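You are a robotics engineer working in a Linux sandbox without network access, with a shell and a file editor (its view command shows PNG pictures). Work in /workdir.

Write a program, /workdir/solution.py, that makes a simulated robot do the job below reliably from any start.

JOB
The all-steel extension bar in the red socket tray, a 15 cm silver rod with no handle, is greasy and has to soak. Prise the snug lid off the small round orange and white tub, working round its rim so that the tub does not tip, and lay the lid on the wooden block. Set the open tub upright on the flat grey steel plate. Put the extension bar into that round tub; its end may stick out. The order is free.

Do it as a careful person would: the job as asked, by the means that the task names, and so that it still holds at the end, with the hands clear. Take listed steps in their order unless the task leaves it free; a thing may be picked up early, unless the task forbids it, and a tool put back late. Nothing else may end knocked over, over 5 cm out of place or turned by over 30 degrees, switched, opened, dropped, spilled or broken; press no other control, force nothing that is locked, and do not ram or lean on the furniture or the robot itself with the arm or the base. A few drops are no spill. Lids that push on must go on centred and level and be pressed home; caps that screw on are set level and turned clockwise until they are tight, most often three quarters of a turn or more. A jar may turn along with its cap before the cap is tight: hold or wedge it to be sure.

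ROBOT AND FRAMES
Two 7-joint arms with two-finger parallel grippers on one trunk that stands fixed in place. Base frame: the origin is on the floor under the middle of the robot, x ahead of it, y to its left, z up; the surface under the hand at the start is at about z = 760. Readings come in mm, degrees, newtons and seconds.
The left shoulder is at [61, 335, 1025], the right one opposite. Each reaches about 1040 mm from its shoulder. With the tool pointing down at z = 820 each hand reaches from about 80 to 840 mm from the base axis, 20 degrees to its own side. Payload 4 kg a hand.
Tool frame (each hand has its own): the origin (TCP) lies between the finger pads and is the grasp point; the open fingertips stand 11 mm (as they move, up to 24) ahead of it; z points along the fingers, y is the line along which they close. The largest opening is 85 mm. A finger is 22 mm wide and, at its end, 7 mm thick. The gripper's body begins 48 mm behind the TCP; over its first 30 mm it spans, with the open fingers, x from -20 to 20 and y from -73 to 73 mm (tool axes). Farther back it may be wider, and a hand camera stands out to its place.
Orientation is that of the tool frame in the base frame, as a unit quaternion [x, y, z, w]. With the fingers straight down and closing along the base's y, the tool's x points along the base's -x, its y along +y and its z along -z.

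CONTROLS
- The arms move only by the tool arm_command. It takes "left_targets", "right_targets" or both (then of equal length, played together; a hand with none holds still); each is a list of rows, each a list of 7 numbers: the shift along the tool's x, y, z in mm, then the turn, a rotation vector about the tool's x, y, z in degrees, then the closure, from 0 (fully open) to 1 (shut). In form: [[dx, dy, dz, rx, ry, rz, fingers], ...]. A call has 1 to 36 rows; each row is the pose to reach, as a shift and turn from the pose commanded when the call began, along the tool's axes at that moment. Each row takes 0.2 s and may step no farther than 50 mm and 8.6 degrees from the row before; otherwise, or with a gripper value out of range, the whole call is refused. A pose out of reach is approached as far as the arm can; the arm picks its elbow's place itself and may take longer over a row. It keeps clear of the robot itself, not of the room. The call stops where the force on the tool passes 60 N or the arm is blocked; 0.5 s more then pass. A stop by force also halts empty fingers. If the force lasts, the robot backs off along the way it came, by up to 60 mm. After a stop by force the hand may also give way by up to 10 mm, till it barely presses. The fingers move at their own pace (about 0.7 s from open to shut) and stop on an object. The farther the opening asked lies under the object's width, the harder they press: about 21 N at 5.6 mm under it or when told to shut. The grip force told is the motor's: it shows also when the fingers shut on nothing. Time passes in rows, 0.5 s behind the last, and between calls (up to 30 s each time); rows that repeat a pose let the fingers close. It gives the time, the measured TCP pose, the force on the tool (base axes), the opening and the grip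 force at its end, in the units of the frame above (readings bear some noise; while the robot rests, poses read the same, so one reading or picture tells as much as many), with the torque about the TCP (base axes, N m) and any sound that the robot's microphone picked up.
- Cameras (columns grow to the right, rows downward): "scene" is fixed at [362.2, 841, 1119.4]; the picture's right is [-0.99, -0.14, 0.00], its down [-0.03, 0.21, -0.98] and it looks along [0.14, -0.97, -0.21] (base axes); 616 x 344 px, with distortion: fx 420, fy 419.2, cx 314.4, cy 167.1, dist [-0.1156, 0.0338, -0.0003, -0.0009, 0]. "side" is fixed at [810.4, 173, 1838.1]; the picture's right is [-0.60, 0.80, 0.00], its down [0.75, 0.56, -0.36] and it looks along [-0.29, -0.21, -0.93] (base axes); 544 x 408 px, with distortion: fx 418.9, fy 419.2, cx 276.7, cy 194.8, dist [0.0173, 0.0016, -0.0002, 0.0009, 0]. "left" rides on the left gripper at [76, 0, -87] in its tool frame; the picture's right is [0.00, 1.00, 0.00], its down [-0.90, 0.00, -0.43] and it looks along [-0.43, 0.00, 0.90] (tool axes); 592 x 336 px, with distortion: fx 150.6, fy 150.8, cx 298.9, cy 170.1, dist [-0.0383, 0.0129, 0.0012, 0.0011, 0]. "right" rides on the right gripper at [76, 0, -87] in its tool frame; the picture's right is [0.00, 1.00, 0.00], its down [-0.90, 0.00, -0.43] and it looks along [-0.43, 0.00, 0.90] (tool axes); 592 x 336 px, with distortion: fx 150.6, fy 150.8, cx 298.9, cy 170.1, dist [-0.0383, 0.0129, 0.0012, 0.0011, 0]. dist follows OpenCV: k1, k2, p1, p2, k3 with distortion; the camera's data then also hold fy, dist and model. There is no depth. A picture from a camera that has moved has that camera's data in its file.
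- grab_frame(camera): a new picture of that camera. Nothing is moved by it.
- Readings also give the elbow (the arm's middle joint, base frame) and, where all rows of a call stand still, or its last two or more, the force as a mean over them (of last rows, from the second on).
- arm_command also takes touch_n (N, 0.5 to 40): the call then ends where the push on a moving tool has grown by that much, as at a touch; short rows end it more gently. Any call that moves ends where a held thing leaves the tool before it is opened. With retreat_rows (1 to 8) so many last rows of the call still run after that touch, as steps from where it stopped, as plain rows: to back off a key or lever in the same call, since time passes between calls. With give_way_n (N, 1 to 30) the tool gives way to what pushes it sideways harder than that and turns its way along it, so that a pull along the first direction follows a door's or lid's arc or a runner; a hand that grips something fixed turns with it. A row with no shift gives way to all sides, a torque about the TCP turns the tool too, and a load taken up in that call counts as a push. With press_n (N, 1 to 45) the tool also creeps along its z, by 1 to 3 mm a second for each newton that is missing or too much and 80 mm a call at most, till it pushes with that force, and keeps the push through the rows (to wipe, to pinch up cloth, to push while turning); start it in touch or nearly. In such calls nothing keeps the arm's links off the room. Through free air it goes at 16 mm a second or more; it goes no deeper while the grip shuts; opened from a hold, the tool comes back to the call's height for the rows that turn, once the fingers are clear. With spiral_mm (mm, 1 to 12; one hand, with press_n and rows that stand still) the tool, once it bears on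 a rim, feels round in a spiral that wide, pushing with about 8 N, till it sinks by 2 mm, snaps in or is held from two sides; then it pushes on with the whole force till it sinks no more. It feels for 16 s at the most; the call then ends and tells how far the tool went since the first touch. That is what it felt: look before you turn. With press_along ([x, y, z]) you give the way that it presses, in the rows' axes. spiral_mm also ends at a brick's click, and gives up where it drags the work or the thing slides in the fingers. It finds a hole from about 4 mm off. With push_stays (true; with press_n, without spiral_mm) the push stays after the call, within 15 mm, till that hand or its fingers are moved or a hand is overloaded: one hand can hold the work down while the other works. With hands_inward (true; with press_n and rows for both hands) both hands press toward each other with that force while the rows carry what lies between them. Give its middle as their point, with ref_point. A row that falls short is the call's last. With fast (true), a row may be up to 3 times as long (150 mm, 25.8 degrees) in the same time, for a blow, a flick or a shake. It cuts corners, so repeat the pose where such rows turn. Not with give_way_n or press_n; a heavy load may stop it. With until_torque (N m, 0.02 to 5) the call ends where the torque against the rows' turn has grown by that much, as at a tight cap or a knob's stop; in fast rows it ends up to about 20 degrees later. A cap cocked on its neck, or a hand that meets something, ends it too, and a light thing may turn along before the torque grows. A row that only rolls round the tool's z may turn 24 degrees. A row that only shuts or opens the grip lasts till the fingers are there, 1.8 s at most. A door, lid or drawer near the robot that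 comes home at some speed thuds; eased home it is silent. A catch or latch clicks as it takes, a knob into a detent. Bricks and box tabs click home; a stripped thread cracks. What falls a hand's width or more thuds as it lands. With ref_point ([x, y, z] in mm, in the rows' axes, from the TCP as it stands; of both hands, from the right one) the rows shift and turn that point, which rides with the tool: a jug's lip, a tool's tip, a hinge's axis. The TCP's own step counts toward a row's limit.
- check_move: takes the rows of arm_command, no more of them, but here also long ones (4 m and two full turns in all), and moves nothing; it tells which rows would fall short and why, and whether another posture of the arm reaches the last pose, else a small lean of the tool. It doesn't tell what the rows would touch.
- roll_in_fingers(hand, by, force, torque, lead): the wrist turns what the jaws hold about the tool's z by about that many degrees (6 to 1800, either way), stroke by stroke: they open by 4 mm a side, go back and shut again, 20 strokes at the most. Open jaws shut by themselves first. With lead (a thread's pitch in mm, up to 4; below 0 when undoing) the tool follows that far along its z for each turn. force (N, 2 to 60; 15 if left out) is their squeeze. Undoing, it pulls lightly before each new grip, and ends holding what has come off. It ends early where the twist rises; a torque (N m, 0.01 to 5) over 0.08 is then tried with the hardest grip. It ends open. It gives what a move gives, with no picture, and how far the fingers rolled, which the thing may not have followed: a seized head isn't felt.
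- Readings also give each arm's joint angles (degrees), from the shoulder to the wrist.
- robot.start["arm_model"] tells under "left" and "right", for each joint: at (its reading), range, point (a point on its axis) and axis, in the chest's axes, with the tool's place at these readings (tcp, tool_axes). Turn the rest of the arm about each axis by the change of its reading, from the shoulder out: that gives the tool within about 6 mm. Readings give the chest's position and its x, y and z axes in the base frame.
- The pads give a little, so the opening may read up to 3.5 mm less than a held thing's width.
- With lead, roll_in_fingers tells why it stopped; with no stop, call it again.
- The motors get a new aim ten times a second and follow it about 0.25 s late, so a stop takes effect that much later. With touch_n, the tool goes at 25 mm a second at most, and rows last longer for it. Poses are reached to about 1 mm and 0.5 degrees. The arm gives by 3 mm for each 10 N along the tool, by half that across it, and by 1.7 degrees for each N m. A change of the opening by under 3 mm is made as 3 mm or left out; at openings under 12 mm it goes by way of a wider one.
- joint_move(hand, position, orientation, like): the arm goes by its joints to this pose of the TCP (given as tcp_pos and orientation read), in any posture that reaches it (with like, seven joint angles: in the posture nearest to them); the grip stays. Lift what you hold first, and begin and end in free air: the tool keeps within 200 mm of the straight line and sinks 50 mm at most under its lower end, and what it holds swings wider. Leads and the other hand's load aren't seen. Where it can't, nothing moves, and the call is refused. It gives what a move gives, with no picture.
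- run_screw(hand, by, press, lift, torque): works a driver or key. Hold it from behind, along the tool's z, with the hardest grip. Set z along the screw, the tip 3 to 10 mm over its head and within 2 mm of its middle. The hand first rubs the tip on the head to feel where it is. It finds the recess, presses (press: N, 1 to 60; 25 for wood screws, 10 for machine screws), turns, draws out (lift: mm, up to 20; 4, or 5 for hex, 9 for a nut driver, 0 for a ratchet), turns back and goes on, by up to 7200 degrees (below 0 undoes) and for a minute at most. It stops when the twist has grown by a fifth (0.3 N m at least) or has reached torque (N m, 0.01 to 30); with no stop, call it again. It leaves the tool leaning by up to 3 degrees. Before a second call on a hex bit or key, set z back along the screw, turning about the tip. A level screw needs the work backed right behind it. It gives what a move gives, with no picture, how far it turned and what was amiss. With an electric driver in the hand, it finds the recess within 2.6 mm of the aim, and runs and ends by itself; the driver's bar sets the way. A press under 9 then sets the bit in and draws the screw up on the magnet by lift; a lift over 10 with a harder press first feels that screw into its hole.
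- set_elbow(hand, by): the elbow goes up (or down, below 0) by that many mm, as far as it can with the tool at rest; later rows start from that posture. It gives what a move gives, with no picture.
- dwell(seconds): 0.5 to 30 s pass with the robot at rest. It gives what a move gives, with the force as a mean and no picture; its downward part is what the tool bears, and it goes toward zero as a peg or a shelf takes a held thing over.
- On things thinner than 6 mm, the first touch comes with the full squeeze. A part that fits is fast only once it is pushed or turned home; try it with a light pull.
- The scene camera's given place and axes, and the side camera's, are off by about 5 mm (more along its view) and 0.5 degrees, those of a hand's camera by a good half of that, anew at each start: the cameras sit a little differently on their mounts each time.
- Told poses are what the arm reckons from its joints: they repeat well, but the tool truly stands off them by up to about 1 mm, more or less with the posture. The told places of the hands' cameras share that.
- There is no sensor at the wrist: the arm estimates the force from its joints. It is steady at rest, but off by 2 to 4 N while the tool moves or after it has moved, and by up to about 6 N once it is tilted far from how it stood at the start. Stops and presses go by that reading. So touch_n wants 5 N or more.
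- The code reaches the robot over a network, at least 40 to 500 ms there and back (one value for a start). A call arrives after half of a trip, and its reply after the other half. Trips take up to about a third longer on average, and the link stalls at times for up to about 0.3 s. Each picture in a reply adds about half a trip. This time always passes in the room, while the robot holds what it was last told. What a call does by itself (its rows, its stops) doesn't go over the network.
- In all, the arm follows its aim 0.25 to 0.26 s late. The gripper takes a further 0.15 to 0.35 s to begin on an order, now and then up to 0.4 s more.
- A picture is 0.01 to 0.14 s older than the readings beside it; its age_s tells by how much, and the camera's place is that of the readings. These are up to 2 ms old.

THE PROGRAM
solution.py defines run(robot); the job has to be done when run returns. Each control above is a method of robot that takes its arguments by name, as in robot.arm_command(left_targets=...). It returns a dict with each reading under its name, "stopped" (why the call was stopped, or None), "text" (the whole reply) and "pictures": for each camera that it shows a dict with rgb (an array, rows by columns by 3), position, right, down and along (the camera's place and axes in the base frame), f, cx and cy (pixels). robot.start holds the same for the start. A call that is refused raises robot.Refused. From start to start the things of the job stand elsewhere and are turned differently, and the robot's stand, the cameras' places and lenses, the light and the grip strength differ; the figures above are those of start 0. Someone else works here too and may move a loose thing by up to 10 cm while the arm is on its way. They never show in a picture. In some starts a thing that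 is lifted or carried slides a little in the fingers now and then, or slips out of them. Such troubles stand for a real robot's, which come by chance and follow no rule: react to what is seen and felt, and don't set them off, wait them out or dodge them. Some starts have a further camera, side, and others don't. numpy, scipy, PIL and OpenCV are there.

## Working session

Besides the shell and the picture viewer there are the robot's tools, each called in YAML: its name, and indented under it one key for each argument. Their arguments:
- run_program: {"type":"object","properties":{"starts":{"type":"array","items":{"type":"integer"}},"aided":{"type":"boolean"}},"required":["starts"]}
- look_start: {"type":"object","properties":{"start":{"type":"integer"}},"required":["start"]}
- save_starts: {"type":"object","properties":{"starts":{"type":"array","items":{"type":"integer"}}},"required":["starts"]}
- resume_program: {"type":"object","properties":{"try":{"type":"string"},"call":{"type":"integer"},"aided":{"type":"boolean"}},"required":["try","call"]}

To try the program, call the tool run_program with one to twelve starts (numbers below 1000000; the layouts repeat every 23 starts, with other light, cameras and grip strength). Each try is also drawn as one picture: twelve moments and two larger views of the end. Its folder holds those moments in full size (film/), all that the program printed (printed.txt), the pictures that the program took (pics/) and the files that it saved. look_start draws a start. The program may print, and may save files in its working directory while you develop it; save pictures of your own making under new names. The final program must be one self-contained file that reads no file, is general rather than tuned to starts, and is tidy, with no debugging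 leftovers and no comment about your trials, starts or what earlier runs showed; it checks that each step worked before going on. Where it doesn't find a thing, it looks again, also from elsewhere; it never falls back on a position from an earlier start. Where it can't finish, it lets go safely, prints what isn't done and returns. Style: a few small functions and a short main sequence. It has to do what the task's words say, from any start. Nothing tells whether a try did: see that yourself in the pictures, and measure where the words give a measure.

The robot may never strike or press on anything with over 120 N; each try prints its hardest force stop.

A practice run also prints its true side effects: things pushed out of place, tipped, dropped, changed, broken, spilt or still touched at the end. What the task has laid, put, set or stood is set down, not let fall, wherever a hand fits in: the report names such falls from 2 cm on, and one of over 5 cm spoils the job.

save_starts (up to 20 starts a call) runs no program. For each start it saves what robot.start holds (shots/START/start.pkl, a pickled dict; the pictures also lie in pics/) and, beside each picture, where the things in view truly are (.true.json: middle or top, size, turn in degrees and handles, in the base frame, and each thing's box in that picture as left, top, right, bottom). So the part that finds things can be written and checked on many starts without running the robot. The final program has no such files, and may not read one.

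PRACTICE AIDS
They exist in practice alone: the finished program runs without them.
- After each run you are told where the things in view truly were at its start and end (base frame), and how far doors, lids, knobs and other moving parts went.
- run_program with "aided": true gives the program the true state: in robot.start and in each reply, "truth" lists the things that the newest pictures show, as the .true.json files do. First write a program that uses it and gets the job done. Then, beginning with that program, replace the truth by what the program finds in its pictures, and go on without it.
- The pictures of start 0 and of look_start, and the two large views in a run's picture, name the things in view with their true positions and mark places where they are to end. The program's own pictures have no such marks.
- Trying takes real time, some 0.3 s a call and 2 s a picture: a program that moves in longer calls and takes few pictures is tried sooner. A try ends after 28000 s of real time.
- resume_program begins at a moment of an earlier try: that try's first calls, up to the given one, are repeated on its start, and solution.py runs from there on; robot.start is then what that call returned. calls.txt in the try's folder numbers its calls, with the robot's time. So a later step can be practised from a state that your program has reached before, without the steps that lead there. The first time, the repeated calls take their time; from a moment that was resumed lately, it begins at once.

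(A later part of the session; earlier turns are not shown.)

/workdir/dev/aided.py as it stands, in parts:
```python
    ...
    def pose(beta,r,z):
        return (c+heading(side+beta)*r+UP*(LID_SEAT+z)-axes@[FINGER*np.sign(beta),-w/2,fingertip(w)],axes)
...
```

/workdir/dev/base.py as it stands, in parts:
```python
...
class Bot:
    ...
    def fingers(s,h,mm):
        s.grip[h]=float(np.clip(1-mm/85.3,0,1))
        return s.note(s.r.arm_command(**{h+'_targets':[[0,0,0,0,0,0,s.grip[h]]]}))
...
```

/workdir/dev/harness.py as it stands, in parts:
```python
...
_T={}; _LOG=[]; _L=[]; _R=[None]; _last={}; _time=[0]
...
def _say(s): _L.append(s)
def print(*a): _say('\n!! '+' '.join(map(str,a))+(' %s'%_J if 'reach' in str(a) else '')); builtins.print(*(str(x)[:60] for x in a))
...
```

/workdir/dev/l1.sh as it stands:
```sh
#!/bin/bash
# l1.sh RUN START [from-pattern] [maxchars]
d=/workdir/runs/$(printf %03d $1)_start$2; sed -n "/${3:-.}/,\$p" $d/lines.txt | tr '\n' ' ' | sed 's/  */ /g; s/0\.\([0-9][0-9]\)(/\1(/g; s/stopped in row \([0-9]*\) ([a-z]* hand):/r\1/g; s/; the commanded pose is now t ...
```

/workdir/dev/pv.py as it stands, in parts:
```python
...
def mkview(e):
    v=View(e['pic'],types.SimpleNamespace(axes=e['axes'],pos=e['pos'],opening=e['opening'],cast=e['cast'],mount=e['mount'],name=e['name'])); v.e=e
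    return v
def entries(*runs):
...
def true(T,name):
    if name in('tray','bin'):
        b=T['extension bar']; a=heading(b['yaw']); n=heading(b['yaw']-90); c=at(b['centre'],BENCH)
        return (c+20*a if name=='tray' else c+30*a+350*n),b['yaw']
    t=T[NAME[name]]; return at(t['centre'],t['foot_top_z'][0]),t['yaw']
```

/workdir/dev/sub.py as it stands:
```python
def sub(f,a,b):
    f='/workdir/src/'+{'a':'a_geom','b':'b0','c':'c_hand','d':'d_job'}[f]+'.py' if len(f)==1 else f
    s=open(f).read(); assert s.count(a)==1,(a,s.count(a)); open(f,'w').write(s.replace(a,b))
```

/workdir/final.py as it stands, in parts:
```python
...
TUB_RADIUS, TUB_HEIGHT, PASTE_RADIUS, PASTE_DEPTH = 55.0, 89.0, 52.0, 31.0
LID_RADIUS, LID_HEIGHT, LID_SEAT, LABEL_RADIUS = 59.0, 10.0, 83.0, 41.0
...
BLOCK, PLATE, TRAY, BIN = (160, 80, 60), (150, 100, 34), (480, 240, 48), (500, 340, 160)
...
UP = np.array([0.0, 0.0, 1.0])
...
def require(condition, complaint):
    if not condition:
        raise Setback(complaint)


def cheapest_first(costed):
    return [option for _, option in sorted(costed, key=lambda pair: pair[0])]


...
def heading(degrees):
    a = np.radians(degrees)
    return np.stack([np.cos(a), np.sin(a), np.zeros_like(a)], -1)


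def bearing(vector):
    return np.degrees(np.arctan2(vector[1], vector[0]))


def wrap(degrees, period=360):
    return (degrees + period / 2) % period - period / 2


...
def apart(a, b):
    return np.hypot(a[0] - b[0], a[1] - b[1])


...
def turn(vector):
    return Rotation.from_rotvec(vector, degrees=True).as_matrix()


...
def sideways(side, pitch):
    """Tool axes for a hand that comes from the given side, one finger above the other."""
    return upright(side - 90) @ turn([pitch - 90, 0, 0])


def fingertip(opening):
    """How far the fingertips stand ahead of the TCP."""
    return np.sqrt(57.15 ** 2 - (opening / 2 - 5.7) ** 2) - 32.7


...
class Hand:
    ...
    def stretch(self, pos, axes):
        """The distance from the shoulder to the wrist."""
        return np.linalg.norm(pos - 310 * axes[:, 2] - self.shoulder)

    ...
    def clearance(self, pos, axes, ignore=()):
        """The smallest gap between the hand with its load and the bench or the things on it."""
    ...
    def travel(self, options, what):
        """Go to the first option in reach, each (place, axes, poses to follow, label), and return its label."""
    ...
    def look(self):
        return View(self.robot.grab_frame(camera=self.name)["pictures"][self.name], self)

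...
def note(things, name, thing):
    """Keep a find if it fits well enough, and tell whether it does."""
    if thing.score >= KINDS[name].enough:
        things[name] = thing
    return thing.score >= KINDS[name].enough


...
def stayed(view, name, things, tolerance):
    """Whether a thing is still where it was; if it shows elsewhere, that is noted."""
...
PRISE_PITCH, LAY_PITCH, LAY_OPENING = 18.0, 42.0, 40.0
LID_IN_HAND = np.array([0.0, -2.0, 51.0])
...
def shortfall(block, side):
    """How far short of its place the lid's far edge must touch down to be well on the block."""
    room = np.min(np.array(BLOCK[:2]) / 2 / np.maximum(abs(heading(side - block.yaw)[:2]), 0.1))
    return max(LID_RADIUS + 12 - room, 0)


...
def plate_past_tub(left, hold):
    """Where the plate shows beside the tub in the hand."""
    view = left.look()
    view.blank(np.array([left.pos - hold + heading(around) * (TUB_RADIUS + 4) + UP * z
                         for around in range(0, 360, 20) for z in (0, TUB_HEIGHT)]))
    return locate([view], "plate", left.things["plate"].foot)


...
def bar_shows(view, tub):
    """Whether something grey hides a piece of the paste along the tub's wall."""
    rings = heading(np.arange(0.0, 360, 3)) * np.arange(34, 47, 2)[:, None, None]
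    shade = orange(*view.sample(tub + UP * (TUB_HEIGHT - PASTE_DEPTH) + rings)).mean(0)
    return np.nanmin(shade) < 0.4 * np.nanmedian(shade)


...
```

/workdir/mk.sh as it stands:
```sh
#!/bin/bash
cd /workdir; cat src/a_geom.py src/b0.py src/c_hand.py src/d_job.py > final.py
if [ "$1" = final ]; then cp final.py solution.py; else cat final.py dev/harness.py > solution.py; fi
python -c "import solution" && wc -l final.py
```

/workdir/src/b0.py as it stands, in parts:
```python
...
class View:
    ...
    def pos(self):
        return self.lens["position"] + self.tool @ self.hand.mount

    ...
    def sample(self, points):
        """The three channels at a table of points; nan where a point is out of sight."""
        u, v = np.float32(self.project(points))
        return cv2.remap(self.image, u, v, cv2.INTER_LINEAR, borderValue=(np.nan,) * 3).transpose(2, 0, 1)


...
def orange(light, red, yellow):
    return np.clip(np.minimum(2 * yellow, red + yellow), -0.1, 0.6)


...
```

```bash
cd /workdir && cat -n src/d_job.py | sed -n '261,$p'
```

```text
   261	                         for around in range(0, 360, 20) for z in (0, TUB_HEIGHT)]))
   262	    return locate([view], "plate", left.things["plate"].foot)
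   263	
   264	
   265	def set_tub(left, hold):
   266	    """Carry the tub low to the plate, with a look before and over it, and set it down."""
   267	    things = left.things
   268	    for gap in (130, 0, 0, 0):
   269	        foot = things["plate"].foot + UP * PLATE[2]
   270	        back = heading(bearing(left.pos - hold - foot)) * min(gap, apart(left.pos - hold, foot))
   271	        turned = [(spin @ hold, spin @ left.aim[1]) for spin in (turn(UP * by) for by in (0, 30, -30, 60, -60, 90, -90))]
   272	        hold = left.travel(((foot + hold + back + UP * 45, axes, [(foot + hold, axes)] * (not gap), hold)
   273	                            for hold, axes in turned), "the plate")
   274	        plate = plate_past_tub(left, hold)
   275	        moved = apart(plate.foot, foot) > 10 and note(things, "plate", plate)
   276	        if not moved and not gap:
   277	            break
   278	    seat = foot + hold * [0.97, 0.97, 1]
   279	    touched = not left.go(seat - UP, 2, strict=False, touch_n=14)
   280	    require(left.holding and left.pos[2] < seat[2] + 28, "the tub did not come down on the plate")
   281	    require(touched or left.reply["left_contact_force"][2] > -5, "the plate does not bear the tub")
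   282	    left.release(AJAR)
   283	    things["tub"] = Thing(1, foot, 0)
   284	    left.go(left.pos + UP * 60, 10)
   285	
   286	
   287	def tub_to_plate(left, right):
   288	    """One go at the tub; true if it stands on the plate."""
   289	    hands, things = (left, right), left.things
   290	    right.park()
   291	    tub = seek(left, hands, "tub", 180)
   292	    if tub.foot[2] > BENCH and apart(tub.foot, things["plate"].foot) < 15:
   293	        return True
   294	    if tub.foot[2] == BENCH:
   295	        seek(left, hands, "plate")
   296	    set_tub(left, grip_wall(left, tub.foot, things["plate"].foot + UP * PLATE[2]))
   297	    return False
   298	
   299	
   300	# ---------------------------------------------------------------- the bar
   301	
   302	def clutter(view, bar, yaw, along):
   303	    """How much stands where the fingers would come down beside the bar."""
   304	    points = np.array([[(along + x, side * y, 0) for x in range(-16, 17, 2)] for side in (-1, 1) for y in range(11, 29, 2)])
   305	    _, red, _ = view.sample(at(bar.foot, BENCH + 46) + points @ turn(UP * yaw).T)
   306	    return np.mean(np.nan_to_num(ramp(red, 0.3, 0.15), nan=0.03))
   307	
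   308	
   309	def grip_options(right, view, bar):
   310	    """Ways to grip the bar where nothing stands beside it, the best first."""
   311	    options = []
   312	    inward = bar.yaw if heading(bar.yaw) @ (right.shoulder - bar.foot) > 0 else bar.yaw + 180
   313	    for (yaw, sense), along, lean in product(((inward, -1), (inward + 180, 1)), range(2, 63, 4), (0, 10, 20)):
   314	        axes = upright(yaw, sense * lean)
   315	        tip = bar.foot + heading(yaw) * along + UP * (1.5 + HALF_FINGER * np.sin(np.radians(lean)))
   316	        pos = tip - axes[:, 2] * fingertip(BAR_WIDTH)
   317	        cost = 400 * clutter(view, bar, yaw, along + 0.5 * sense * -lean) + abs(along - 18) / 4 + lean / 2 + 8 * (sense > 0)
   318	        options.append((cost, (pos + UP * 65, axes, [(pos, axes), (pos + UP * 90, axes)], (pos, yaw))))
   319	    return cheapest_first(options)
   320	
   321	
   322	def overhang(view, middle, along):
   323	    """How far from its supposed middle the held bar ends on the camera's side."""
   324	    reach = np.arange(0, 150, 2)
   325	    lines = middle + reach[:, None] * along + np.array([-1.5, 0, 1.5])[:, None, None] * [0, 1, 0]
   326	    _, red, _ = view.sample(view.hand.pos + lines @ view.tool.T)
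   327	    return reach[np.argmax((red.min(0) > 0.3) | (reach == reach[-1]))] - 5
   328	
   329	
   330	def pick_bar(right, bar):
   331	    """Take the bar out of the tray; returns its far end and its direction, in the tool frame."""
   332	    right.grip(28)
   333	    inward = bar.yaw if heading(bar.yaw) @ (right.shoulder - bar.foot) > 0 else bar.yaw + 180
   334	    view = right.look_at(bar.foot, 220, (inward, inward + 20))
   335	    bar = locate([view], "bar", bar.foot)
   336	    require(note(right.things, "bar", bar), "the bar is out of sight")
   337	    pos, yaw = right.travel(grip_options(right, view, bar), "the bar")
   338	    require(stayed(right.look(), "bar", right.things, 12), "the bar has moved")
   339	    require(right.go(pos, 8, strict=False, touch_n=10) or right.pos[2] < pos[2] + 4, "the fingers met something in the tray")
   340	    middle, along = right.axes.T @ (bar.foot + UP * 8 - pos) * [1, 0, 1], right.axes.T @ heading(yaw)
   341	    right.take("bar", [(*middle + along * reach, 10) for reach in range(-70, 71, 20)])
   342	    require(8 < right.opening < 20, "what the fingers hold is not the bar")
   343	    reach = overhang(right.look(), middle, along)
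   344	    right.go(pos + UP * 70, 10)
   345	    end = middle + along * (min(reach, overhang(right.look(), middle, along)) - BAR_LENGTH)
   346	    require(end @ along < -62, "the bar is held too near its lower end")
   347	    return end, along
   348	
   349	
   350	def dip_bar(right, end, along):
   351	    """Stand the bar's end on the tub's floor, the bar leaning to the rim, and let go."""
   352	    for _ in range(3):
   353	        tub = right.things["tub"].foot
   354	        if stayed(right.look_at(tub + UP * TUB_HEIGHT, 170, (135, 120, 150, 180, 90)), "tub", right.things, 5):
   355	            break
   356	    else:
   357	        raise Setback("the tub is not where it was")
   358	    options = []
   359	    for side in (120, 135, 105, 150, 90, 165, 180, 75, 60):
   360	        axes = upright(side, 52 + np.degrees(np.arcsin(along[2])))
   361	        pos = tub - heading(side) * 22 + UP * 9 - axes @ end
   362	        if right.clearance(pos + UP * 20, axes, ignore=["tub"]) > 10:
   363	            options.append((pos + UP * 105, axes, [(pos, axes), (pos - axes[:, 2] * 70, axes)], pos))
   364	    pos = right.travel(options, "into the tub")
   365	    right.go(pos - UP * 12, 5, strict=False, touch_n=6)
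   366	    require(right.holding and right.pos[2] < pos[2] + 25, "the bar did not go down into the tub")
   367	    right.release(26)
   368	    right.go(right.pos - right.axes[:, 2] * 70, 10)
   369	
   370	
   371	def bar_shows(view, tub):
   372	    """Whether something grey hides a piece of the paste along the tub's wall."""
   373	    rings = heading(np.arange(0.0, 360, 3)) * np.arange(34, 47, 2)[:, None, None]
   374	    shade = orange(*view.sample(tub + UP * (TUB_HEIGHT - PASTE_DEPTH) + rings)).mean(0)
   375	    return np.nanmin(shade) < 0.4 * np.nanmedian(shade)
   376	
   377	
   378	def bar_to_tub(left, right):
   379	    """One go at the bar; true if it is in the tub."""
   380	    hands = (left, right)
   381	    left.park()
   382	    tub = seek(right, hands, "tub", 180)
   383	    if bar_shows(right.look(), tub.foot):
   384	        return True
   385	    dip_bar(right, *pick_bar(right, seek(right, hands, "bar")))
   386	    return False
   387	
   388	
   389	# ---------------------------------------------------------------- the job
   390	
   391	def persist(step, hands, goes=8):
   392	    """Repeat a step till it sees its work done."""
   393	    for _ in range(goes):
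   394	        try:
   395	            if step(*hands):
   396	                return True
   397	        except (Setback, hands[0].robot.Refused) as trouble:
   398	            print("Setback:", trouble)
   399	            for hand in hands:
   400	                hand.let_go()
   401	    return False
   402	
   403	
   404	def run(robot):
   405	    things = {}
   406	    hands = Hand(robot, "left", things), Hand(robot, "right", things)
   407	    steps = [(lid_to_block, "the lid on the block"), (tub_to_plate, "the tub on the plate"), (bar_to_tub, "the bar in the tub")]
   408	    survey(hands)
   409	    while steps and persist(steps[0][0], hands):
   410	        steps.pop(0)
   411	    for hand in hands:
   412	        hand.park()
   413	    print("Not done: " + ", ".join(goal for _, goal in steps) if steps else "Done.")
```

```bash
cd /workdir && for r in 26 27 28; do for d in runs/0${r}_*; do echo -n "${d##*/}: "; grep '^<set_tub' $d/lines.txt | sed 's/{[^}]*}//g; s/<set_tub[^>]*>//; s/tub[0-9]*:[^ ]*//g; s/  */ /g' | tr '\n' '|' | head -c 260; echo; done; done; cat dev/pv.py
```

```text
026_start26:  plate21:0.70(0,-3) plate22:0.40(-40,-74) [stop#120 stopped in row 24 (left hand): the force on the tool changed] |
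026_start28: 
026_start34:  plate21:0.65(-1,1) plate22:0.32(-19,-88) |
026_start4: 
026_start46:  [stop#98 stopped in row 8 (left hand): the held thing left the tool; ] | plate26:0.76(0,0) plate27:0.31(-25,-91) [stop#123 stopped in row 24 (left hand): the force on the tool changed] |
026_start48:  plate21:0.71(-1,-2) plate22:0.32(-55,-59) |
026_start49: 
026_start71:  plate21:0.73(0,0) | plate29:0.73(0,0) plate30:0.30(-53,-58) |
027_start10:  plate21:0.77(-1,-2) plate22:0.31(-36,-47) |
027_start26:  plate21:0.70(-1,-2) plate22:0.40(-41,-74) |
027_start28:  plate21:0.77(-1,1) plate22:0.35(-56,-78) [stop#107 stopped in row 24 (left hand): the force on the tool changed] |
027_start34:  plate21:0.66(-1,1) plate22:0.33(-20,-88) [stop#105 stopped in row 24 (left hand): the force on the tool changed] |
027_start4:  plate21:0.68(2,-1) plate22:0.26(-49,-100) [stop#106 stopped in row 24 (left hand): the force on the tool changed] |
027_start46:  plate21:0.75(0,0) plate22:0.31(-96,37) |
027_start49:  plate21:0.70(0,-4) plate22:0.39(-39,-76) [stop#98 stopped in row 24 (left hand): the force on the tool changed] |
027_start71:  plate21:0.73(0,0) plate22:0.30(-54,-57) |
028_start2:  plate21:0.73(-1,0) | plate29:0.76(-1,0) plate30:0.32(-55,-57) | plate35:0.75(-1,0) | plate40:0.75(-1,1) | plate45:0.76(-1,0) plate46:0.31(-57,-57) |
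028_start28:  [stop#102 stopped in row 11 (left hand): the held thing left the tool;] | plate26:0.80(-1,0) [stop#125 stopped in row 8 (left hand): the held thing left the tool; ] | plate31:0.42(-2,-1) plate32:0.35(-56,-77) [stop#147 stopped in row 24 (left hand): the force
028_start34:  plate21:0.66(-1,1) [stop#118 stopped in row 5 (left hand): the held thing left the tool; ] | plate28:0.62(0,1) plate29:0.36(-43,-57) [stop#146 stopped in row 22 (left hand): the force on the tool changed] |
028_start4:  plate21:0.69(2,-2) [stop#104 stopped in row 8 (left hand): the held thing left the tool; ] | plate26:0.52(2,-3) plate27:0.33(-43,-52) |
028_start46:  plate22:0.75(-1,0) plate23:0.31(-97,36) [stop#109 stopped in row 24 (left hand): the force on the tool changed] |
028_start50:  plate30:0.68(2,-4) plate31:0.25(-102,-37) |
028_start51:  plate21:0.77(-1,1) plate22:0.38(-56,-77) |
028_start52:  plate23:0.67(-1,0) plate24:0.31(-29,-94) |
028_start54:  plate21:0.74(-2,-1) plate22:0.32(-71,20) |
028_start55:  plate31:0.75(1,0) plate32:0.45(-91,-12) plate33:0.36(-103,-84) [stop#207 stopped in row 24 (left hand): the force on the tool changed] [heard thud] |
028_start56:  plate21:0.77(0,-2) plate22:0.31(-72,-59) |
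028_start57:  plate21:0.68(0,0) plate22:0.34(-19,-90) |
from common import *
import sys,time,collections,types
exec(open('/workdir/final.py').read())
NAME={'lid':'lid','tub':'hand cleaner tub','block':'oak bench block','plate':'surface plate','bar':'extension bar'}
def mkview(e):
    v=View(e['pic'],types.SimpleNamespace(axes=e['axes'],pos=e['pos'],opening=e['opening'],cast=e['cast'],mount=e['mount'],name=e['name'])); v.e=e
    return v
def entries(*runs):
    for r in runs:
        for d in ([rundir(r)] if '_' in str(r) else sorted(glob.glob(f'/workdir/runs/{int(r):03d}_*'))):
            n=d[15:].replace('start','')
            if os.path.exists(d+'/log2.pkl'):
                for k,e in enumerate(pickle.load(open(d+'/log2.pkl','rb'))): yield '%s.%d'%(n,k),e
            elif os.path.exists(d+'/log.pkl'):
                casts={}
                for k,(tag,pic,T,seen,tcp) in enumerate(pickle.load(open(d+'/log.pkl','rb'))):
                    key=round(pic['f'],2),round(pic['cx'],2)
                    if key not in casts: casts[key]=colour_cast(pic)
                    yield '%s.%d'%(n,k),dict(pic=pic,axes=pic['tool'],pos=tcp,opening=pic['opening'],cast=casts[key],mount=np.zeros(3),name='',T=T,tag=tag)
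def true(T,name):
    if name in('tray','bin'):
        b=T['extension bar']; a=heading(b['yaw']); n=heading(b['yaw']-90); c=at(b['centre'],BENCH)
        return (c+20*a if name=='tray' else c+30*a+350*n),b['yaw']
    t=T[NAME[name]]; return at(t['centre'],t['foot_top_z'][0]),t['yaw']
```

```bash
cd /workdir && cp -r src src_bak_028 && cat > /tmp/e1.py <<'EOF'
import sys; sys.path.insert(0,'dev')
from sub import sub
# F + E
sub('d','''def set_tub(left, hold):
    """Carry the tub low to the plate, with a look before and over it, and set it down."""
    things = left.things
    for gap in (130, 0, 0, 0):
        foot = things["plate"].foot + UP * PLATE[2]
        back = heading(bearing(left.pos - hold - foot)) * min(gap, apart(left.pos - hold, foot))
        turned = [(spin @ hold, spin @ left.aim[1]) for spin in (turn(UP * by) for by in (0, 30, -30, 60, -60, 90, -90))]
        hold = left.travel(((foot + hold + back + UP * 45, axes, [(foot + hold, axes)] * (not gap), hold)
                            for hold, axes in turned), "the plate")
        plate = plate_past_tub(left, hold)
        moved = apart(plate.foot, foot) > 10 and note(things, "plate", plate)
        if not moved and not gap:
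            break
    seat''','''def carry_tub(left, hold, foot, gap):
    """Carry the tub low till a gap is left to a place, turning it if need be; returns the hold as it then is."""
    back, options = heading(bearing(left.pos - hold - foot)) * gap, []
    for by in range(-90, 91, 30):
        turned, axes = turn(UP * by) @ hold, turn(UP * by) @ left.aim[1]
        options.append((abs(by) + left.strain(foot + turned, axes),
                        (foot + turned + back + UP * 45, axes, [(foot + turned, axes)] * (not gap), turned)))
    return left.travel(cheapest_first(options), "the plate")


def set_tub(left, hold):
    """Bring the tub over the plate, with a look before and a look there, and set it down."""
    things = left.things
    for gap in (130, 0, 0, 0):
        foot = things["plate"].foot + UP * PLATE[2]
        gap = min(gap, apart(left.pos - hold, foot))
        hold = carry_tub(left, hold, foot, gap)
        plate = plate_past_tub(left, hold)
        require(plate.score > 0.45 or gap < 130, "the plate is out of sight")
        if plate.score > 0.58 and apart(plate.foot, foot) > 10:
            things["plate"] = plate
        elif not gap:
            break
    seat''')
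sub('d','''            cost = abs(wrap(side + corner / 3 - onward)) + abs(wrap(side - 230))
''','''            cost = abs(wrap(side + corner / 3 - onward)) + abs(wrap(side - 230)) + max(left.strain(*pose) for pose in ends)
''')
sub('c','''    def reaches(self, poses):''','''    def strain(self, pos, axes):
        """A cost that grows as the arm nears its full length."""
        return 2 * max(self.stretch(pos, axes) - 670, 0)

    def reaches(self, poses):''')
# A
sub('d','''    """Whether something grey hides a piece of the paste along the tub's wall."""
    rings = heading(np.arange(0.0, 360, 3)) * np.arange(34, 47, 2)[:, None, None]
    shade = orange(*view.sample(tub + UP * (TUB_HEIGHT - PASTE_DEPTH) + rings)).mean(0)
    return np.nanmin(shade) < 0.4 * np.nanmedian(shade)
''','''    """Whether something narrow hides a piece of the paste along the tub's wall."""
    rings = heading(np.arange(0.0, 360, 3)) * np.arange(36, 47, 2)[:, None, None]
    ring = view.sample(tub + UP * (TUB_HEIGHT - PASTE_DEPTH) + rings).mean(1)
    return np.nanmax(abs(ring - (np.roll(ring, 8, 1) + np.roll(ring, -8, 1)) / 2).sum(0)) > 0.85
''')
# C
sub('d','right.pos[2] < pos[2] + 25, "the bar did','right.pos[2] < pos[2] + 45, "the bar did')
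# D
sub('d','''    here, left.heard = 0, ""
''','''    here = 0
''')
sub('d','''require(stayed(right.look(), "lid", right.things, 8), "the tub has moved")''','''require(stayed(right.look(), "lid", right.things, 12), "the tub has moved")''')
# B
sub('d','''def lay_poses(block, side):
    """Poses that swing the lid down about its far edge: first pinched, then on the lower finger, which draws out."""
    axes, out, short = sideways(side, LAY_PITCH), heading(side), shortfall(block, side)
    hinge = block.foot + UP * BLOCK[2] - out * (LID_RADIUS - 6 - short)

    def swung(tilt, opening):
        edge = hinge + 2 * LID_RADIUS * (out * np.cos(np.radians(tilt)) + UP * np.sin(np.radians(tilt)))
        return edge - axes @ [0, -opening / 2, LID_IN_HAND[2] - LID_RADIUS]

    pinched = [(swung(LAY_PITCH + more, LID_HEIGHT), axes) for more in (20, 11, 2)]
    path = [swung(tilt, LAY_OPENING) for tilt in np.linspace(LAY_PITCH + 2, 13.8, 4)]
''','''def lid_slide(view):
    """How far the lid has slid out of the pinch, by where its rim crosses a line beside the fingers."""
    line = np.array([[(-40, y, z) for z in range(10, 39)] for y in (-2, 0, 2)])
    shade = np.nan_to_num(orange(*view.sample(view.hand.pos + line @ view.tool.T))).max(0)
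    return np.argmax(shade > 0.3)


def lay_poses(block, side, slide=0):
    """Poses that swing the lid down about its far edge: first pinched, then on the lower finger, which draws out."""
    axes, out, short = sideways(side, LAY_PITCH), heading(side), shortfall(block, side)
    hinge, depth = block.foot + UP * BLOCK[2] - out * (LID_RADIUS - 6 - short), LID_IN_HAND[2] - LID_RADIUS + slide

    def swung(tilt, opening):
        edge = hinge + 2 * LID_RADIUS * (out * np.cos(np.radians(tilt)) + UP * np.sin(np.radians(tilt)))
        return edge - axes @ [0, -opening / 2, depth]

    last_rise = (fingertip(LAY_OPENING) - depth) * np.sin(np.radians(LAY_PITCH)) + 7.7
    pinched = [(swung(LAY_PITCH + more, LID_HEIGHT), axes) for more in (20, 11, 2)]
    path = [swung(tilt, LAY_OPENING) for tilt in np.linspace(LAY_PITCH + 2, np.degrees(last_rise / 2 / LID_RADIUS), 4)]
''')
sub('d','''        ways = [lay_poses(block, side) for side in sides]
        way = left.travel(((way[0][0] + UP * 8, way[0][1], way, way) for way in ways
                           if min(left.clearance(*pose[:2], ignore=["block"]) for pose in way) > 6), "the block")
        if stayed(left.look(), "block", things, 8):
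            left.follow''','''        ways = {side: lay_poses(block, side) for side in sides}
        side = left.travel(((way[0][0] + UP * 8, way[0][1], way, side) for side, way in ways.items()
                            if min(left.clearance(*pose[:2], ignore=["block"]) for pose in way) > 6), "the block")
        view = left.look()
        if stayed(view, "block", things, 8):
            way = lay_poses(block, side, lid_slide(view))
            left.follow''')
EOF
python /tmp/e1.py && cat >> dev/harness.py <<'EOF'
_ls=lid_slide
def lid_slide(v):
    r=_ls(v); t=_T.get('lid')
    _say('slide %d'%r+(' true %d'%((np.array(t['centre'])-v.hand.pos)@v.tool[:,2]-51) if t else '')); return r
EOF
./mk.sh && cd dev && cat > t_slide.py <<'EOF'
from pv import *
for n,e in entries(26,27,28):
    if 'lay_lid' in e['tag'] and 'overview' not in e['tag'] and 'lid' in e['T']:
        v=mkview(e); t=e['T']['lid']
        print(n,lid_slide(v),int((np.array(t['centre'])-e['pos'])@e['axes'][:,2]-51),end=' | ')
print()
for n,e in entries(27,28):
    if e['tag'].endswith('bar_to_tub'):
        T=e['T']; tub,_=true(T,'tub'); print(n,int(bar_shows(mkview(e),tub)),int(apart(T['extension bar']['centre'],tub)<60),end=' | ')
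EOF
python t_slide.py
```

```text
872 final.py
26_26.14 8 10 | 26_26.15 7 9 | 26_28.14 0 9 | 26_28.15 7 9 | 26_34.14 14 10 | 26_34.15 12 11 | 26_4.14 10 10 | 26_46.14 11 11 | 26_46.15 11 11 | 26_48.14 11 10 | 26_48.15 11 9 | 26_49.14 12 13 | 26_49.15 12 12 | 26_71.14 8 9 | 26_71.15 8 9 | 27_10.14 9 10 | 27_10.15 9 10 | 27_26.14 8 10 | 27_26.15 9 10 | 27_28.14 7 9 | 27_28.15 13 15 | 27_34.14 9 10 | 27_34.15 12 10 | 27_4.14 14 15 | 27_4.15 13 15 | 27_46.14 21 21 | 27_46.15 21 20 | 27_49.14 11 12 | 27_49.15 11 12 | 27_71.14 7 9 | 27_71.15 7 9 | 28_2.14 0 0 | 28_2.15 1 0 | 28_28.14 0 6 | 28_28.15 5 6 | 28_34.14 1 0 | 28_34.15 2 0 | 28_4.14 0 0 | 28_4.15 0 0 | 28_46.14 28 25 | 28_46.15 28 25 | 28_50.23 0 0 | 28_50.24 0 0 | 28_51.14 0 -1 | 28_51.15 0 -1 | 28_52.16 0 9 | 28_52.17 7 10 | 28_54.14 0 0 | 28_54.15 0 -1 | 28_55.24 0 0 | 28_55.25 0 0 | 28_56.14 0 1 | 28_56.15 0 0 | 28_57.14 0 0 | 28_57.15 1 0 | 
27_10.25 0 0 | 27_10.33 1 1 | 27_26.25 0 0 | 27_26.33 1 1 | 27_28.25 0 0 | 27_28.34 1 1 | 27_34.25 0 0 | 27_34.34 1 1 | 27_4.25 0 0 | 27_4.33 1 1 | 27_46.25 0 0 | 27_46.31 0 0 | 27_46.39 1 1 | 27_49.25 0 0 | 27_49.33 1 1 | 27_71.25 0 0 | 27_71.33 1 1 | 28_2.49 0 0 | 28_2.57 1 1 | 28_28.35 0 0 | 28_28.43 1 1 | 28_34.32 0 0 | 28_34.39 0 0 | 28_34.47 1 1 | 28_4.30 0 0 | 28_4.37 0 0 | 28_4.46 1 1 | 28_4.66 1 1 | 28_4.86 1 1 | 28_46.26 0 0 | 28_46.34 1 1 | 28_50.34 0 0 | 28_50.42 1 1 | 28_51.25 0 0 | 28_51.30 0 0 | 28_51.39 1 1 | 28_52.27 0 0 | 28_52.35 1 1 | 28_54.25 0 0 | 28_54.33 1 1 | 28_56.25 0 0 | 28_56.33 1 1 | 28_57.25 0 0 | 28_57.34 1 1 | 
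```

run_program:
  starts: [2,4,28,34,46,50,52,55,69,72,73,74]
  aided: true

```text
start 2: the program ran to its end; ended at 252 s after 143 calls; force stops 0; side effects: none; picture: runs/029_start2/film.png
truly, at the start (base frame, mm): lid middle [304.0, -48.0, 848.0], turned 106.0 degrees; oak bench block middle [320.0, 288.0, 790.0], turned 28.0 degrees; hand cleaner tub middle [304.0, -48.0, 805.0], turned 106.0 degrees; surface plate middle [333.0, -267.0, 777.0], turned -86.0 degrees; extension bar middle [790.0, -130.0, 773.0], turned -180.0 degrees; castor wheel middle [610.0, 220.0, 816.0], turned 89.0 degrees; drive socket middle [640.0, -153.0, 786.0], turned 90.0 degrees; grey tub middle [760.0, 220.0, 840.0], turned 90.0 degrees
truly, at the end (base frame, mm): lid middle [321.0, 293.0, 825.0], turned 87.0 degrees; oak bench block middle [320.0, 288.0, 790.0], turned 28.0 degrees; hand cleaner tub middle [331.0, -267.0, 839.0], turned 106.0 degrees; surface plate middle [333.0, -267.0, 777.0], turned -86.0 degrees; extension bar middle [317.0, -245.0, 863.0], turned 119.0 degrees
Done.

start 4: the program ran to its end; ended at 294 s after 183 calls; force stops 0; side effects: none; picture: runs/029_start4/film.png
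truly, at the start (base frame, mm): lid middle [522.0, 221.0, 848.0], turned -130.0 degrees; oak bench block middle [671.0, 373.0, 790.0], turned -132.0 degrees; hand cleaner tub middle [522.0, 221.0, 805.0], turned -130.0 degrees; surface plate middle [415.0, 69.0, 777.0], turned 136.0 degrees; extension bar middle [785.0, -191.0, 773.0], turned 135.0 degrees
truly, at the end (base frame, mm): lid middle [671.0, 373.0, 825.0], turned -37.0 degrees; oak bench block middle [671.0, 373.0, 790.0], turned -132.0 degrees; hand cleaner tub middle [416.0, 69.0, 839.0], turned -131.0 degrees; surface plate middle [415.0, 69.0, 777.0], turned 136.0 degrees; extension bar middle [401.0, 93.0, 865.0], turned 120.0 degrees
Setback: the left hand was stopped (stopped in row 5 (left hand): the
Setback: the left hand was stopped (stopped in row 4 (left hand): the
Done.

start 28: the program ran to its end; ended at 271 s after 147 calls; force stops 0; side effects: none; picture: runs/029_start28/film.png
truly, at the start (base frame, mm): lid middle [624.0, 148.0, 848.0], turned 67.0 degrees; oak bench block middle [727.0, 346.0, 790.0], turned -28.0 degrees; hand cleaner tub middle [624.0, 148.0, 805.0], turned 67.0 degrees; surface plate middle [344.0, -66.0, 777.0], turned -134.0 degrees; extension bar middle [749.0, -297.0, 773.0], turned 135.0 degrees
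truly, at the end (base frame, mm): lid middle [728.0, 347.0, 825.0], turned 96.0 degrees; oak bench block middle [727.0, 346.0, 790.0], turned -28.0 degrees; hand cleaner tub middle [341.0, -63.0, 839.0], turned 68.0 degrees; surface plate middle [344.0, -66.0, 777.0], turned -134.0 degrees; extension bar middle [324.0, -45.0, 862.0], turned 122.0 degrees
Done.

start 34: the program ran to its end; ended at 273 s after 174 calls; force stops 0; side effects: none; picture: runs/029_start34/film.png
truly, at the start (base frame, mm): lid middle [462.0, 74.0, 848.0], turned 42.0 degrees; oak bench block middle [689.0, 361.0, 790.0], turned 118.0 degrees; hand cleaner tub middle [462.0, 74.0, 805.0], turned 42.0 degrees; surface plate middle [351.0, -119.0, 777.0], turned 135.0 degrees; extension bar middle [714.0, -262.0, 773.0], turned 135.0 degrees; drive socket middle [592.0, -172.0, 786.0], turned 45.0 degrees; drive socket middle [588.0, -218.0, 786.0], turned 45.0 degrees; drive socket middle [583.0, -265.0, 786.0], turned 45.0 degrees; drive socket middle [655.0, -235.0, 785.0], turned 45.0 degrees; drive socket middle [651.0, -282.0, 785.0], turned 45.0 degrees; drive socket middle [647.0, -329.0, 784.0], turned 45.0 degrees; socket tray middle [700.0, -247.0, 782.0], turned 45.0 degrees
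truly, at the end (base frame, mm): lid middle [686.0, 363.0, 825.0], turned 95.0 degrees; oak bench block middle [689.0, 361.0, 790.0], turned 119.0 degrees; hand cleaner tub middle [352.0, -118.0, 839.0], turned 44.0 degrees; surface plate middle [351.0, -119.0, 777.0], turned 135.0 degrees; extension bar middle [337.0, -97.0, 863.0], turned 120.0 degrees
Setback: the right hand was stopped (stopped in row 5 (right hand): t
Done.

start 46: the program ran to its end; ended at 306 s after 146 calls; force stops 0; side effects: none; picture: runs/029_start46/film.png
truly, at the start (base frame, mm): lid middle [497.0, 119.0, 848.0], turned -132.0 degrees; oak bench block middle [675.0, 235.0, 790.0], turned 32.0 degrees; hand cleaner tub middle [497.0, 119.0, 805.0], turned -132.0 degrees; surface plate middle [360.0, -59.0, 777.0], turned -104.0 degrees; extension bar middle [749.0, -226.0, 773.0], turned 135.0 degrees; drive socket middle [627.0, -137.0, 786.0], turned 45.0 degrees; drive socket middle [623.0, -183.0, 786.0], turned 45.0 degrees; drive socket middle [619.0, -230.0, 786.0], turned 45.0 degrees; drive socket middle [691.0, -200.0, 785.0], turned 45.0 degrees; drive socket middle [687.0, -247.0, 785.0], turned 45.0 degrees; drive socket middle [682.0, -294.0, 784.0], turned 45.0 degrees
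truly, at the end (base frame, mm): lid middle [678.0, 236.0, 825.0], turned -39.0 degrees; oak bench block middle [675.0, 235.0, 790.0], turned 32.0 degrees; hand cleaner tub middle [360.0, -60.0, 839.0], turned -130.0 degrees; surface plate middle [360.0, -59.0, 777.0], turned -104.0 degrees; extension bar middle [345.0, -40.0, 863.0], turned 120.0 degrees
Done.

start 50: the program ran to its end; ended at 394 s after 204 calls; force stops 0; side effects: none; picture: runs/029_start50/film.png
truly, at the start (base frame, mm): lid middle [522.0, 221.0, 848.0], turned -130.0 degrees; oak bench block middle [671.0, 373.0, 790.0], turned -132.0 degrees; hand cleaner tub middle [522.0, 221.0, 805.0], turned -130.0 degrees; surface plate middle [415.0, 69.0, 777.0], turned 136.0 degrees; extension bar middle [785.0, -191.0, 773.0], turned 135.0 degrees; drive socket middle [663.0, -101.0, 786.0], turned 45.0 degrees
truly, at the end (base frame, mm): lid middle [667.0, 368.0, 825.0], turned -37.0 degrees; oak bench block middle [671.0, 373.0, 790.0], turned -132.0 degrees; hand cleaner tub middle [419.0, 66.0, 839.0], turned -127.0 degrees; surface plate middle [415.0, 69.0, 777.0], turned 136.0 degrees; extension bar middle [403.0, 84.0, 862.0], turned 120.0 degrees
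Setback: the tub has moved
Done.

start 52: the program ran to its end; ended at 268 s after 155 calls; force stops 0; side effects: none; picture: runs/029_start52/film.png
truly, at the start (base frame, mm): lid middle [520.0, 147.0, 848.0], turned 62.0 degrees; oak bench block middle [682.0, 254.0, 790.0], turned -23.0 degrees; hand cleaner tub middle [520.0, 147.0, 805.0], turned 62.0 degrees; surface plate middle [359.0, 52.0, 777.0], turned -134.0 degrees; extension bar middle [785.0, -191.0, 773.0], turned 135.0 degrees; drive socket middle [658.0, -148.0, 786.0], turned 45.0 degrees; drive socket middle [654.0, -195.0, 786.0], turned 45.0 degrees; drive socket middle [663.0, -101.0, 786.0], turned 45.0 degrees; drive socket middle [726.0, -165.0, 785.0], turned 45.0 degrees; drive socket middle [722.0, -212.0, 785.0], turned 45.0 degrees; drive socket middle [718.0, -258.0, 784.0], turned 45.0 degrees
truly, at the end (base frame, mm): lid middle [683.0, 254.0, 825.0], turned 81.0 degrees; oak bench block middle [682.0, 254.0, 790.0], turned -23.0 degrees; hand cleaner tub middle [357.0, 54.0, 839.0], turned 61.0 degrees; surface plate middle [359.0, 52.0, 777.0], turned -134.0 degrees; extension bar middle [345.0, 76.0, 863.0], turned 119.0 degrees
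Done.

start 55: the program ran to its end; ended at 252 s after 148 calls; force stops 0; side effects: none; picture: runs/029_start55/film.png
truly, at the start (base frame, mm): lid middle [545.0, 200.0, 848.0], turned 155.0 degrees; oak bench block middle [692.0, 302.0, 790.0], turned -24.0 degrees; hand cleaner tub middle [545.0, 200.0, 805.0], turned 155.0 degrees; surface plate middle [344.0, 1.0, 777.0], turned -173.0 degrees; extension bar middle [749.0, -226.0, 773.0], turned 135.0 degrees; drive socket middle [627.0, -137.0, 786.0], turned 45.0 degrees; drive socket middle [623.0, -183.0, 786.0], turned 45.0 degrees; drive socket middle [619.0, -230.0, 786.0], turned 45.0 degrees; drive socket middle [691.0, -200.0, 785.0], turned 45.0 degrees; drive socket middle [687.0, -247.0, 785.0], turned 45.0 degrees; drive socket middle [682.0, -294.0, 784.0], turned 45.0 degrees
truly, at the end (base frame, mm): lid middle [689.0, 304.0, 825.0], turned 176.0 degrees; oak bench block middle [692.0, 302.0, 790.0], turned -24.0 degrees; hand cleaner tub middle [342.0, 1.0, 839.0], turned 155.0 degrees; surface plate middle [344.0, 1.0, 777.0], turned -173.0 degrees; extension bar middle [330.0, 25.0, 863.0], turned 119.0 degrees
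Done.

start 69: the program ran to its end; ended at 241 s after 144 calls; force stops 0; side effects: none; picture: runs/029_start69/film.png
truly, at the start (base frame, mm): lid middle [497.0, 119.0, 848.0], turned -132.0 degrees; oak bench block middle [675.0, 235.0, 790.0], turned 32.0 degrees; hand cleaner tub middle [497.0, 119.0, 805.0], turned -132.0 degrees; surface plate middle [360.0, -59.0, 777.0], turned -104.0 degrees; extension bar middle [749.0, -226.0, 773.0], turned 135.0 degrees
truly, at the end (base frame, mm): lid middle [672.0, 235.0, 825.0], turned -39.0 degrees; oak bench block middle [675.0, 235.0, 790.0], turned 32.0 degrees; hand cleaner tub middle [359.0, -60.0, 839.0], turned -130.0 degrees; surface plate middle [360.0, -59.0, 777.0], turned -104.0 degrees; extension bar middle [344.0, -41.0, 862.0], turned 120.0 degrees
Done.

start 72: the program ran to its end; ended at 273 s after 139 calls; force stops 0; side effects: none; picture: runs/029_start72/film.png
truly, at the start (base frame, mm): lid middle [610.0, 249.0, 848.0], turned -146.0 degrees; oak bench block middle [704.0, 399.0, 790.0], turned 52.0 degrees; hand cleaner tub middle [610.0, 249.0, 805.0], turned -146.0 degrees; surface plate middle [335.0, -6.0, 777.0], turned -11.0 degrees; extension bar middle [749.0, -226.0, 773.0], turned 135.0 degrees
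truly, at the end (base frame, mm): lid middle [704.0, 397.0, 825.0], turned -36.0 degrees; oak bench block middle [704.0, 399.0, 790.0], turned 52.0 degrees; hand cleaner tub middle [336.0, -7.0, 839.0], turned -148.0 degrees; surface plate middle [335.0, -6.0, 777.0], turned -11.0 degrees; extension bar middle [322.0, 15.0, 863.0], turned 121.0 degrees
Done.

start 73: the program ran to its end; ended at 283 s after 161 calls; force stops 0; side effects: none; picture: runs/029_start73/film.png
truly, at the start (base frame, mm): lid middle [522.0, 221.0, 848.0], turned -130.0 degrees; oak bench block middle [671.0, 373.0, 790.0], turned -132.0 degrees; hand cleaner tub middle [522.0, 221.0, 805.0], turned -130.0 degrees; surface plate middle [415.0, 69.0, 777.0], turned 136.0 degrees; extension bar middle [785.0, -191.0, 773.0], turned 135.0 degrees
truly, at the end (base frame, mm): lid middle [668.0, 373.0, 825.0], turned -36.0 degrees; oak bench block middle [671.0, 373.0, 790.0], turned -132.0 degrees; hand cleaner tub middle [418.0, 65.0, 839.0], turned -127.0 degrees; surface plate middle [415.0, 69.0, 777.0], turned 136.0 degrees; extension bar middle [408.0, 83.0, 860.0], turned 120.0 degrees
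Done.

start 74: the program ran to its end; ended at 365 s after 185 calls; force stops 0; side effects: none; picture: runs/029_start74/film.png
truly, at the start (base frame, mm): lid middle [624.0, 148.0, 848.0], turned 67.0 degrees; oak bench block middle [727.0, 346.0, 790.0], turned -28.0 degrees; hand cleaner tub middle [624.0, 148.0, 805.0], turned 67.0 degrees; surface plate middle [344.0, -66.0, 777.0], turned -134.0 degrees; extension bar middle [749.0, -297.0, 773.0], turned 135.0 degrees; drive socket middle [627.0, -207.0, 786.0], turned 45.0 degrees; drive socket middle [623.0, -254.0, 786.0], turned 45.0 degrees; drive socket middle [619.0, -301.0, 786.0], turned 45.0 degrees; drive socket middle [691.0, -271.0, 785.0], turned 45.0 degrees
truly, at the end (base frame, mm): lid middle [733.0, 342.0, 825.0], turned 96.0 degrees; oak bench block middle [727.0, 346.0, 790.0], turned -28.0 degrees; hand cleaner tub middle [341.0, -63.0, 839.0], turned 69.0 degrees; surface plate middle [344.0, -66.0, 777.0], turned -134.0 degrees; extension bar middle [326.0, -39.0, 865.0], turned 120.0 degrees
Setback: the left hand was stopped (stopped in row 6 (left hand): the
Setback: the fingers met something in the tray
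Done.
```

```bash
cd /workdir && for s in 4 34 50 74; do echo "== $s"; grep -E '!!|stop#|heard' runs/029_start$s/lines.txt | sed 's/stopped in row \([0-9]*\) ([a-z]* hand):/r\1/g; s/0\.\([0-9][0-9]\)(/\1(/g' | cut -c1-420; done; grep -ho 'slide [0-9]* true [-0-9]*' runs/029_*/lines.txt | tr '\n' '|'
```

```text
== 4
<prise #50 97s> [heard pop] lid13:79(-2,5^83) 
<set_tub #99 180s> {tub 524,162,805 t0} [stop#101 r5 the held thing left the tool; ] 
!! Setback: the left hand was stopped (r5 the held thing left the tool; the commanded pose is now the measured one) 
<set_tub #119 200s> {tub 509,171,805 t0} [stop#121 r4 the held thing left the tool; ] 
!! Setback: the left hand was stopped (r4 the held thing left the tool; the commanded pose is now the measured one) 
<set_tub #136 217s> {tub 496,170,868 t9} plate30:73(2,-2) {tub 411,71,868 t9} plate31:32(-43,-52) {tub 417,68,841 t3} [stop#143 r22 the force on the tool changed] {tub 416,69,839 t0} 
<dip_bar #169 270s> {bar 478,5,942 t13} tub40:88(-1,-1^34) {bar 401,94,970 t57} {bar 401,93,865 t56} [stop#175 r24 the force on the tool change] 
!! Done. calls 183 checks 39
== 34
<prise #47 76s> {lid 462,75,851 t2} [heard pop] lid13:81(-1,0^83) 
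<pick_bar #125 206s> bar28:86(0,0) bar29:83(5,-4) {bar 745,-289,773 t0} overhang 29 [stop#136 r5 the held thing left the tool;] 
!! Setback: the right hand was stopped (r5 the held thing left the tool; the commanded pose is now the measured one) 
<dip_bar #160 248s> {bar 433,-202,950 t1} tub39:91(-2,0^34) {bar 337,-97,972 t52} {bar 337,-97,864 t52} [stop#166 r24 the force on the tool change] 
!! Done. calls 174 checks 38
== 50
!! Setback: the tub has moved lid17:89(-1,-2^83) 
<prise #108 219s> [heard pop] {lid 521,220,851 t2} lid26:76(0,-3^83) 
<dip_bar #190 367s> {bar 481,-3,945 t10} tub44:80(-3,-1^34) {bar 403,85,971 t52} {bar 402,84,862 t52} [stop#196 r24 the force on the tool change] 
!! Done. calls 204 checks 45
== 74
<prise #47 97s> [heard pop] {lid 624,149,851 t2} lid13:76(-3,3^83) 
<set_tub #98 211s> {tub 563,129,805 t0} [stop#100 r6 the held thing left the tool; ] 
!! Setback: the left hand was stopped (r6 the held thing left the tool; the commanded pose is now the measured one) 
!! Setback: the fingers met something in the tray 
<dip_bar #171 335s> {bar 414,-138,948 t3} tub42:89(-1,1^34) {bar 325,-39,970 t52} {bar 325,-39,869 t52} [stop#177 r23 the force on the tool change] {bar 326,-39,865 t56} 
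!! Done. calls 185 checks 40
slide 1 true 0|slide 0 true 2|slide 0 true 0|slide 3 true 5|slide 0 true 0|slide 0 true 0|slide 0 true 1|slide 0 true -2|slide 0 true 0|slide 1 true 2|slide 1 true 0|slide 0 true 6|
```

View /workdir/runs/029_start74/film.png

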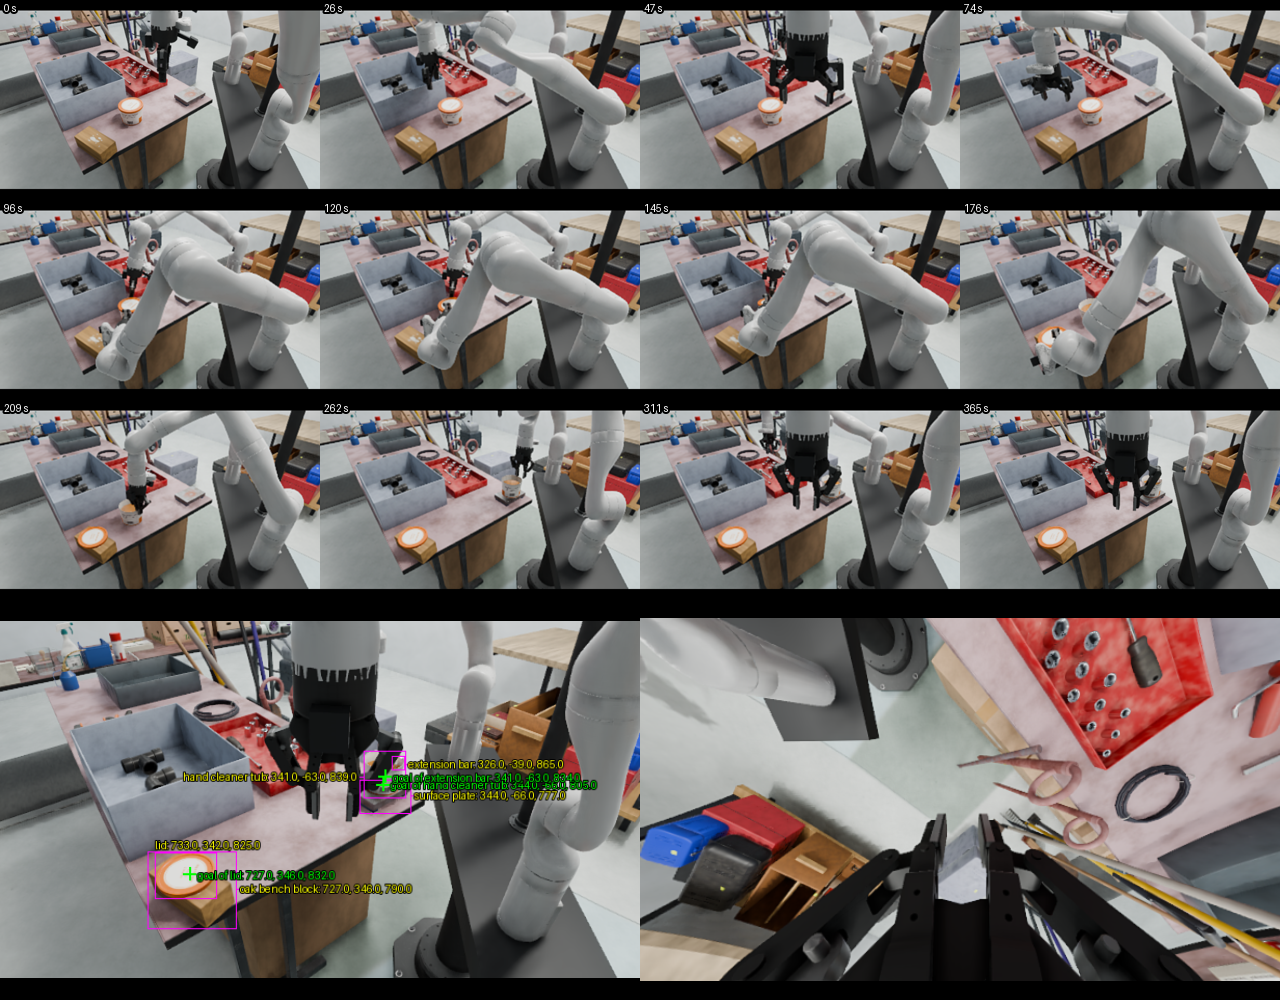

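```bash
cd /workdir && dev/l1.sh 29 74 '^<bar_to_tub' 1200; grep -n '' runs/029_start74/calls.txt | sed -n '140,152p' | cut -c1-260; cat runs/029_start74/short.txt | tail -5 | cut -c1-260
```

```text
<bar_to_tub #131 265s> tub29:89(-4,1^34) bar31:79(3,-1) <pick_bar #140 283s> bar32:75(3,1) bar33:84(6,-3) {bar 779,-297,773 t0} !! Setback: the fingers met something in the tray <bar_to_tub #149 300s> tub34:89(-5,1^34) bar36:80(4,-1) bar37:80(0,2) <pick_bar #159 316s> bar38:85(3,1) bar39:84(4,0) {bar 782,-294,773 t4} overhang 71 {bar 782,-294,843 t4} overhang 71 op 10.9 [1, 68, -18, 25, 17, 87, 128] <dip_bar #171 335s> {bar 414,-138,948 t3} tub42:89(-1,1^34) {bar 325,-39,970 t52} {bar 325,-39,869 t52} [stop#177 r23 the force on the tool change] {bar 326,-39,865 t56} <bar_to_tub #179 354s> tub43:88(-4,1^34) !! Done. calls 185 checks 40 
140:140 283.5 s grab_frame
141:141 286.1 s arm_command
142:142 286.6 s check_move
143:143 289.5 s arm_command
144:144 289.9 s grab_frame
145:145 291.1 s check_move
146:146 293.4 s arm_command
147:147 293.9 s grab_frame
148:148 298.1 s arm_command
149:149 300.3 s arm_command
150:150 300.7 s check_move
151:151 304.4 s arm_command
152:152 304.9 s grab_frame
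22 park right [-24, 12, 0, 74, 0, 92, 114]
72 park right [-25, 12, 0, 74, 0, 92, 114]
86 [32, 68, 86, 35, -74, 105, -175] left hand would fall short: row 3, 4 (row 3: joint 6, 7 at its end (1 is at the shoulder); short by 21.0 mm and 1.0 degrees; another posture of the arm reaches the last pose)
133 park left [-24, 12, 0, 74, 0, 92, 115]
185 park right [-26, 12, -1, 74, 0, 92, 114]
```

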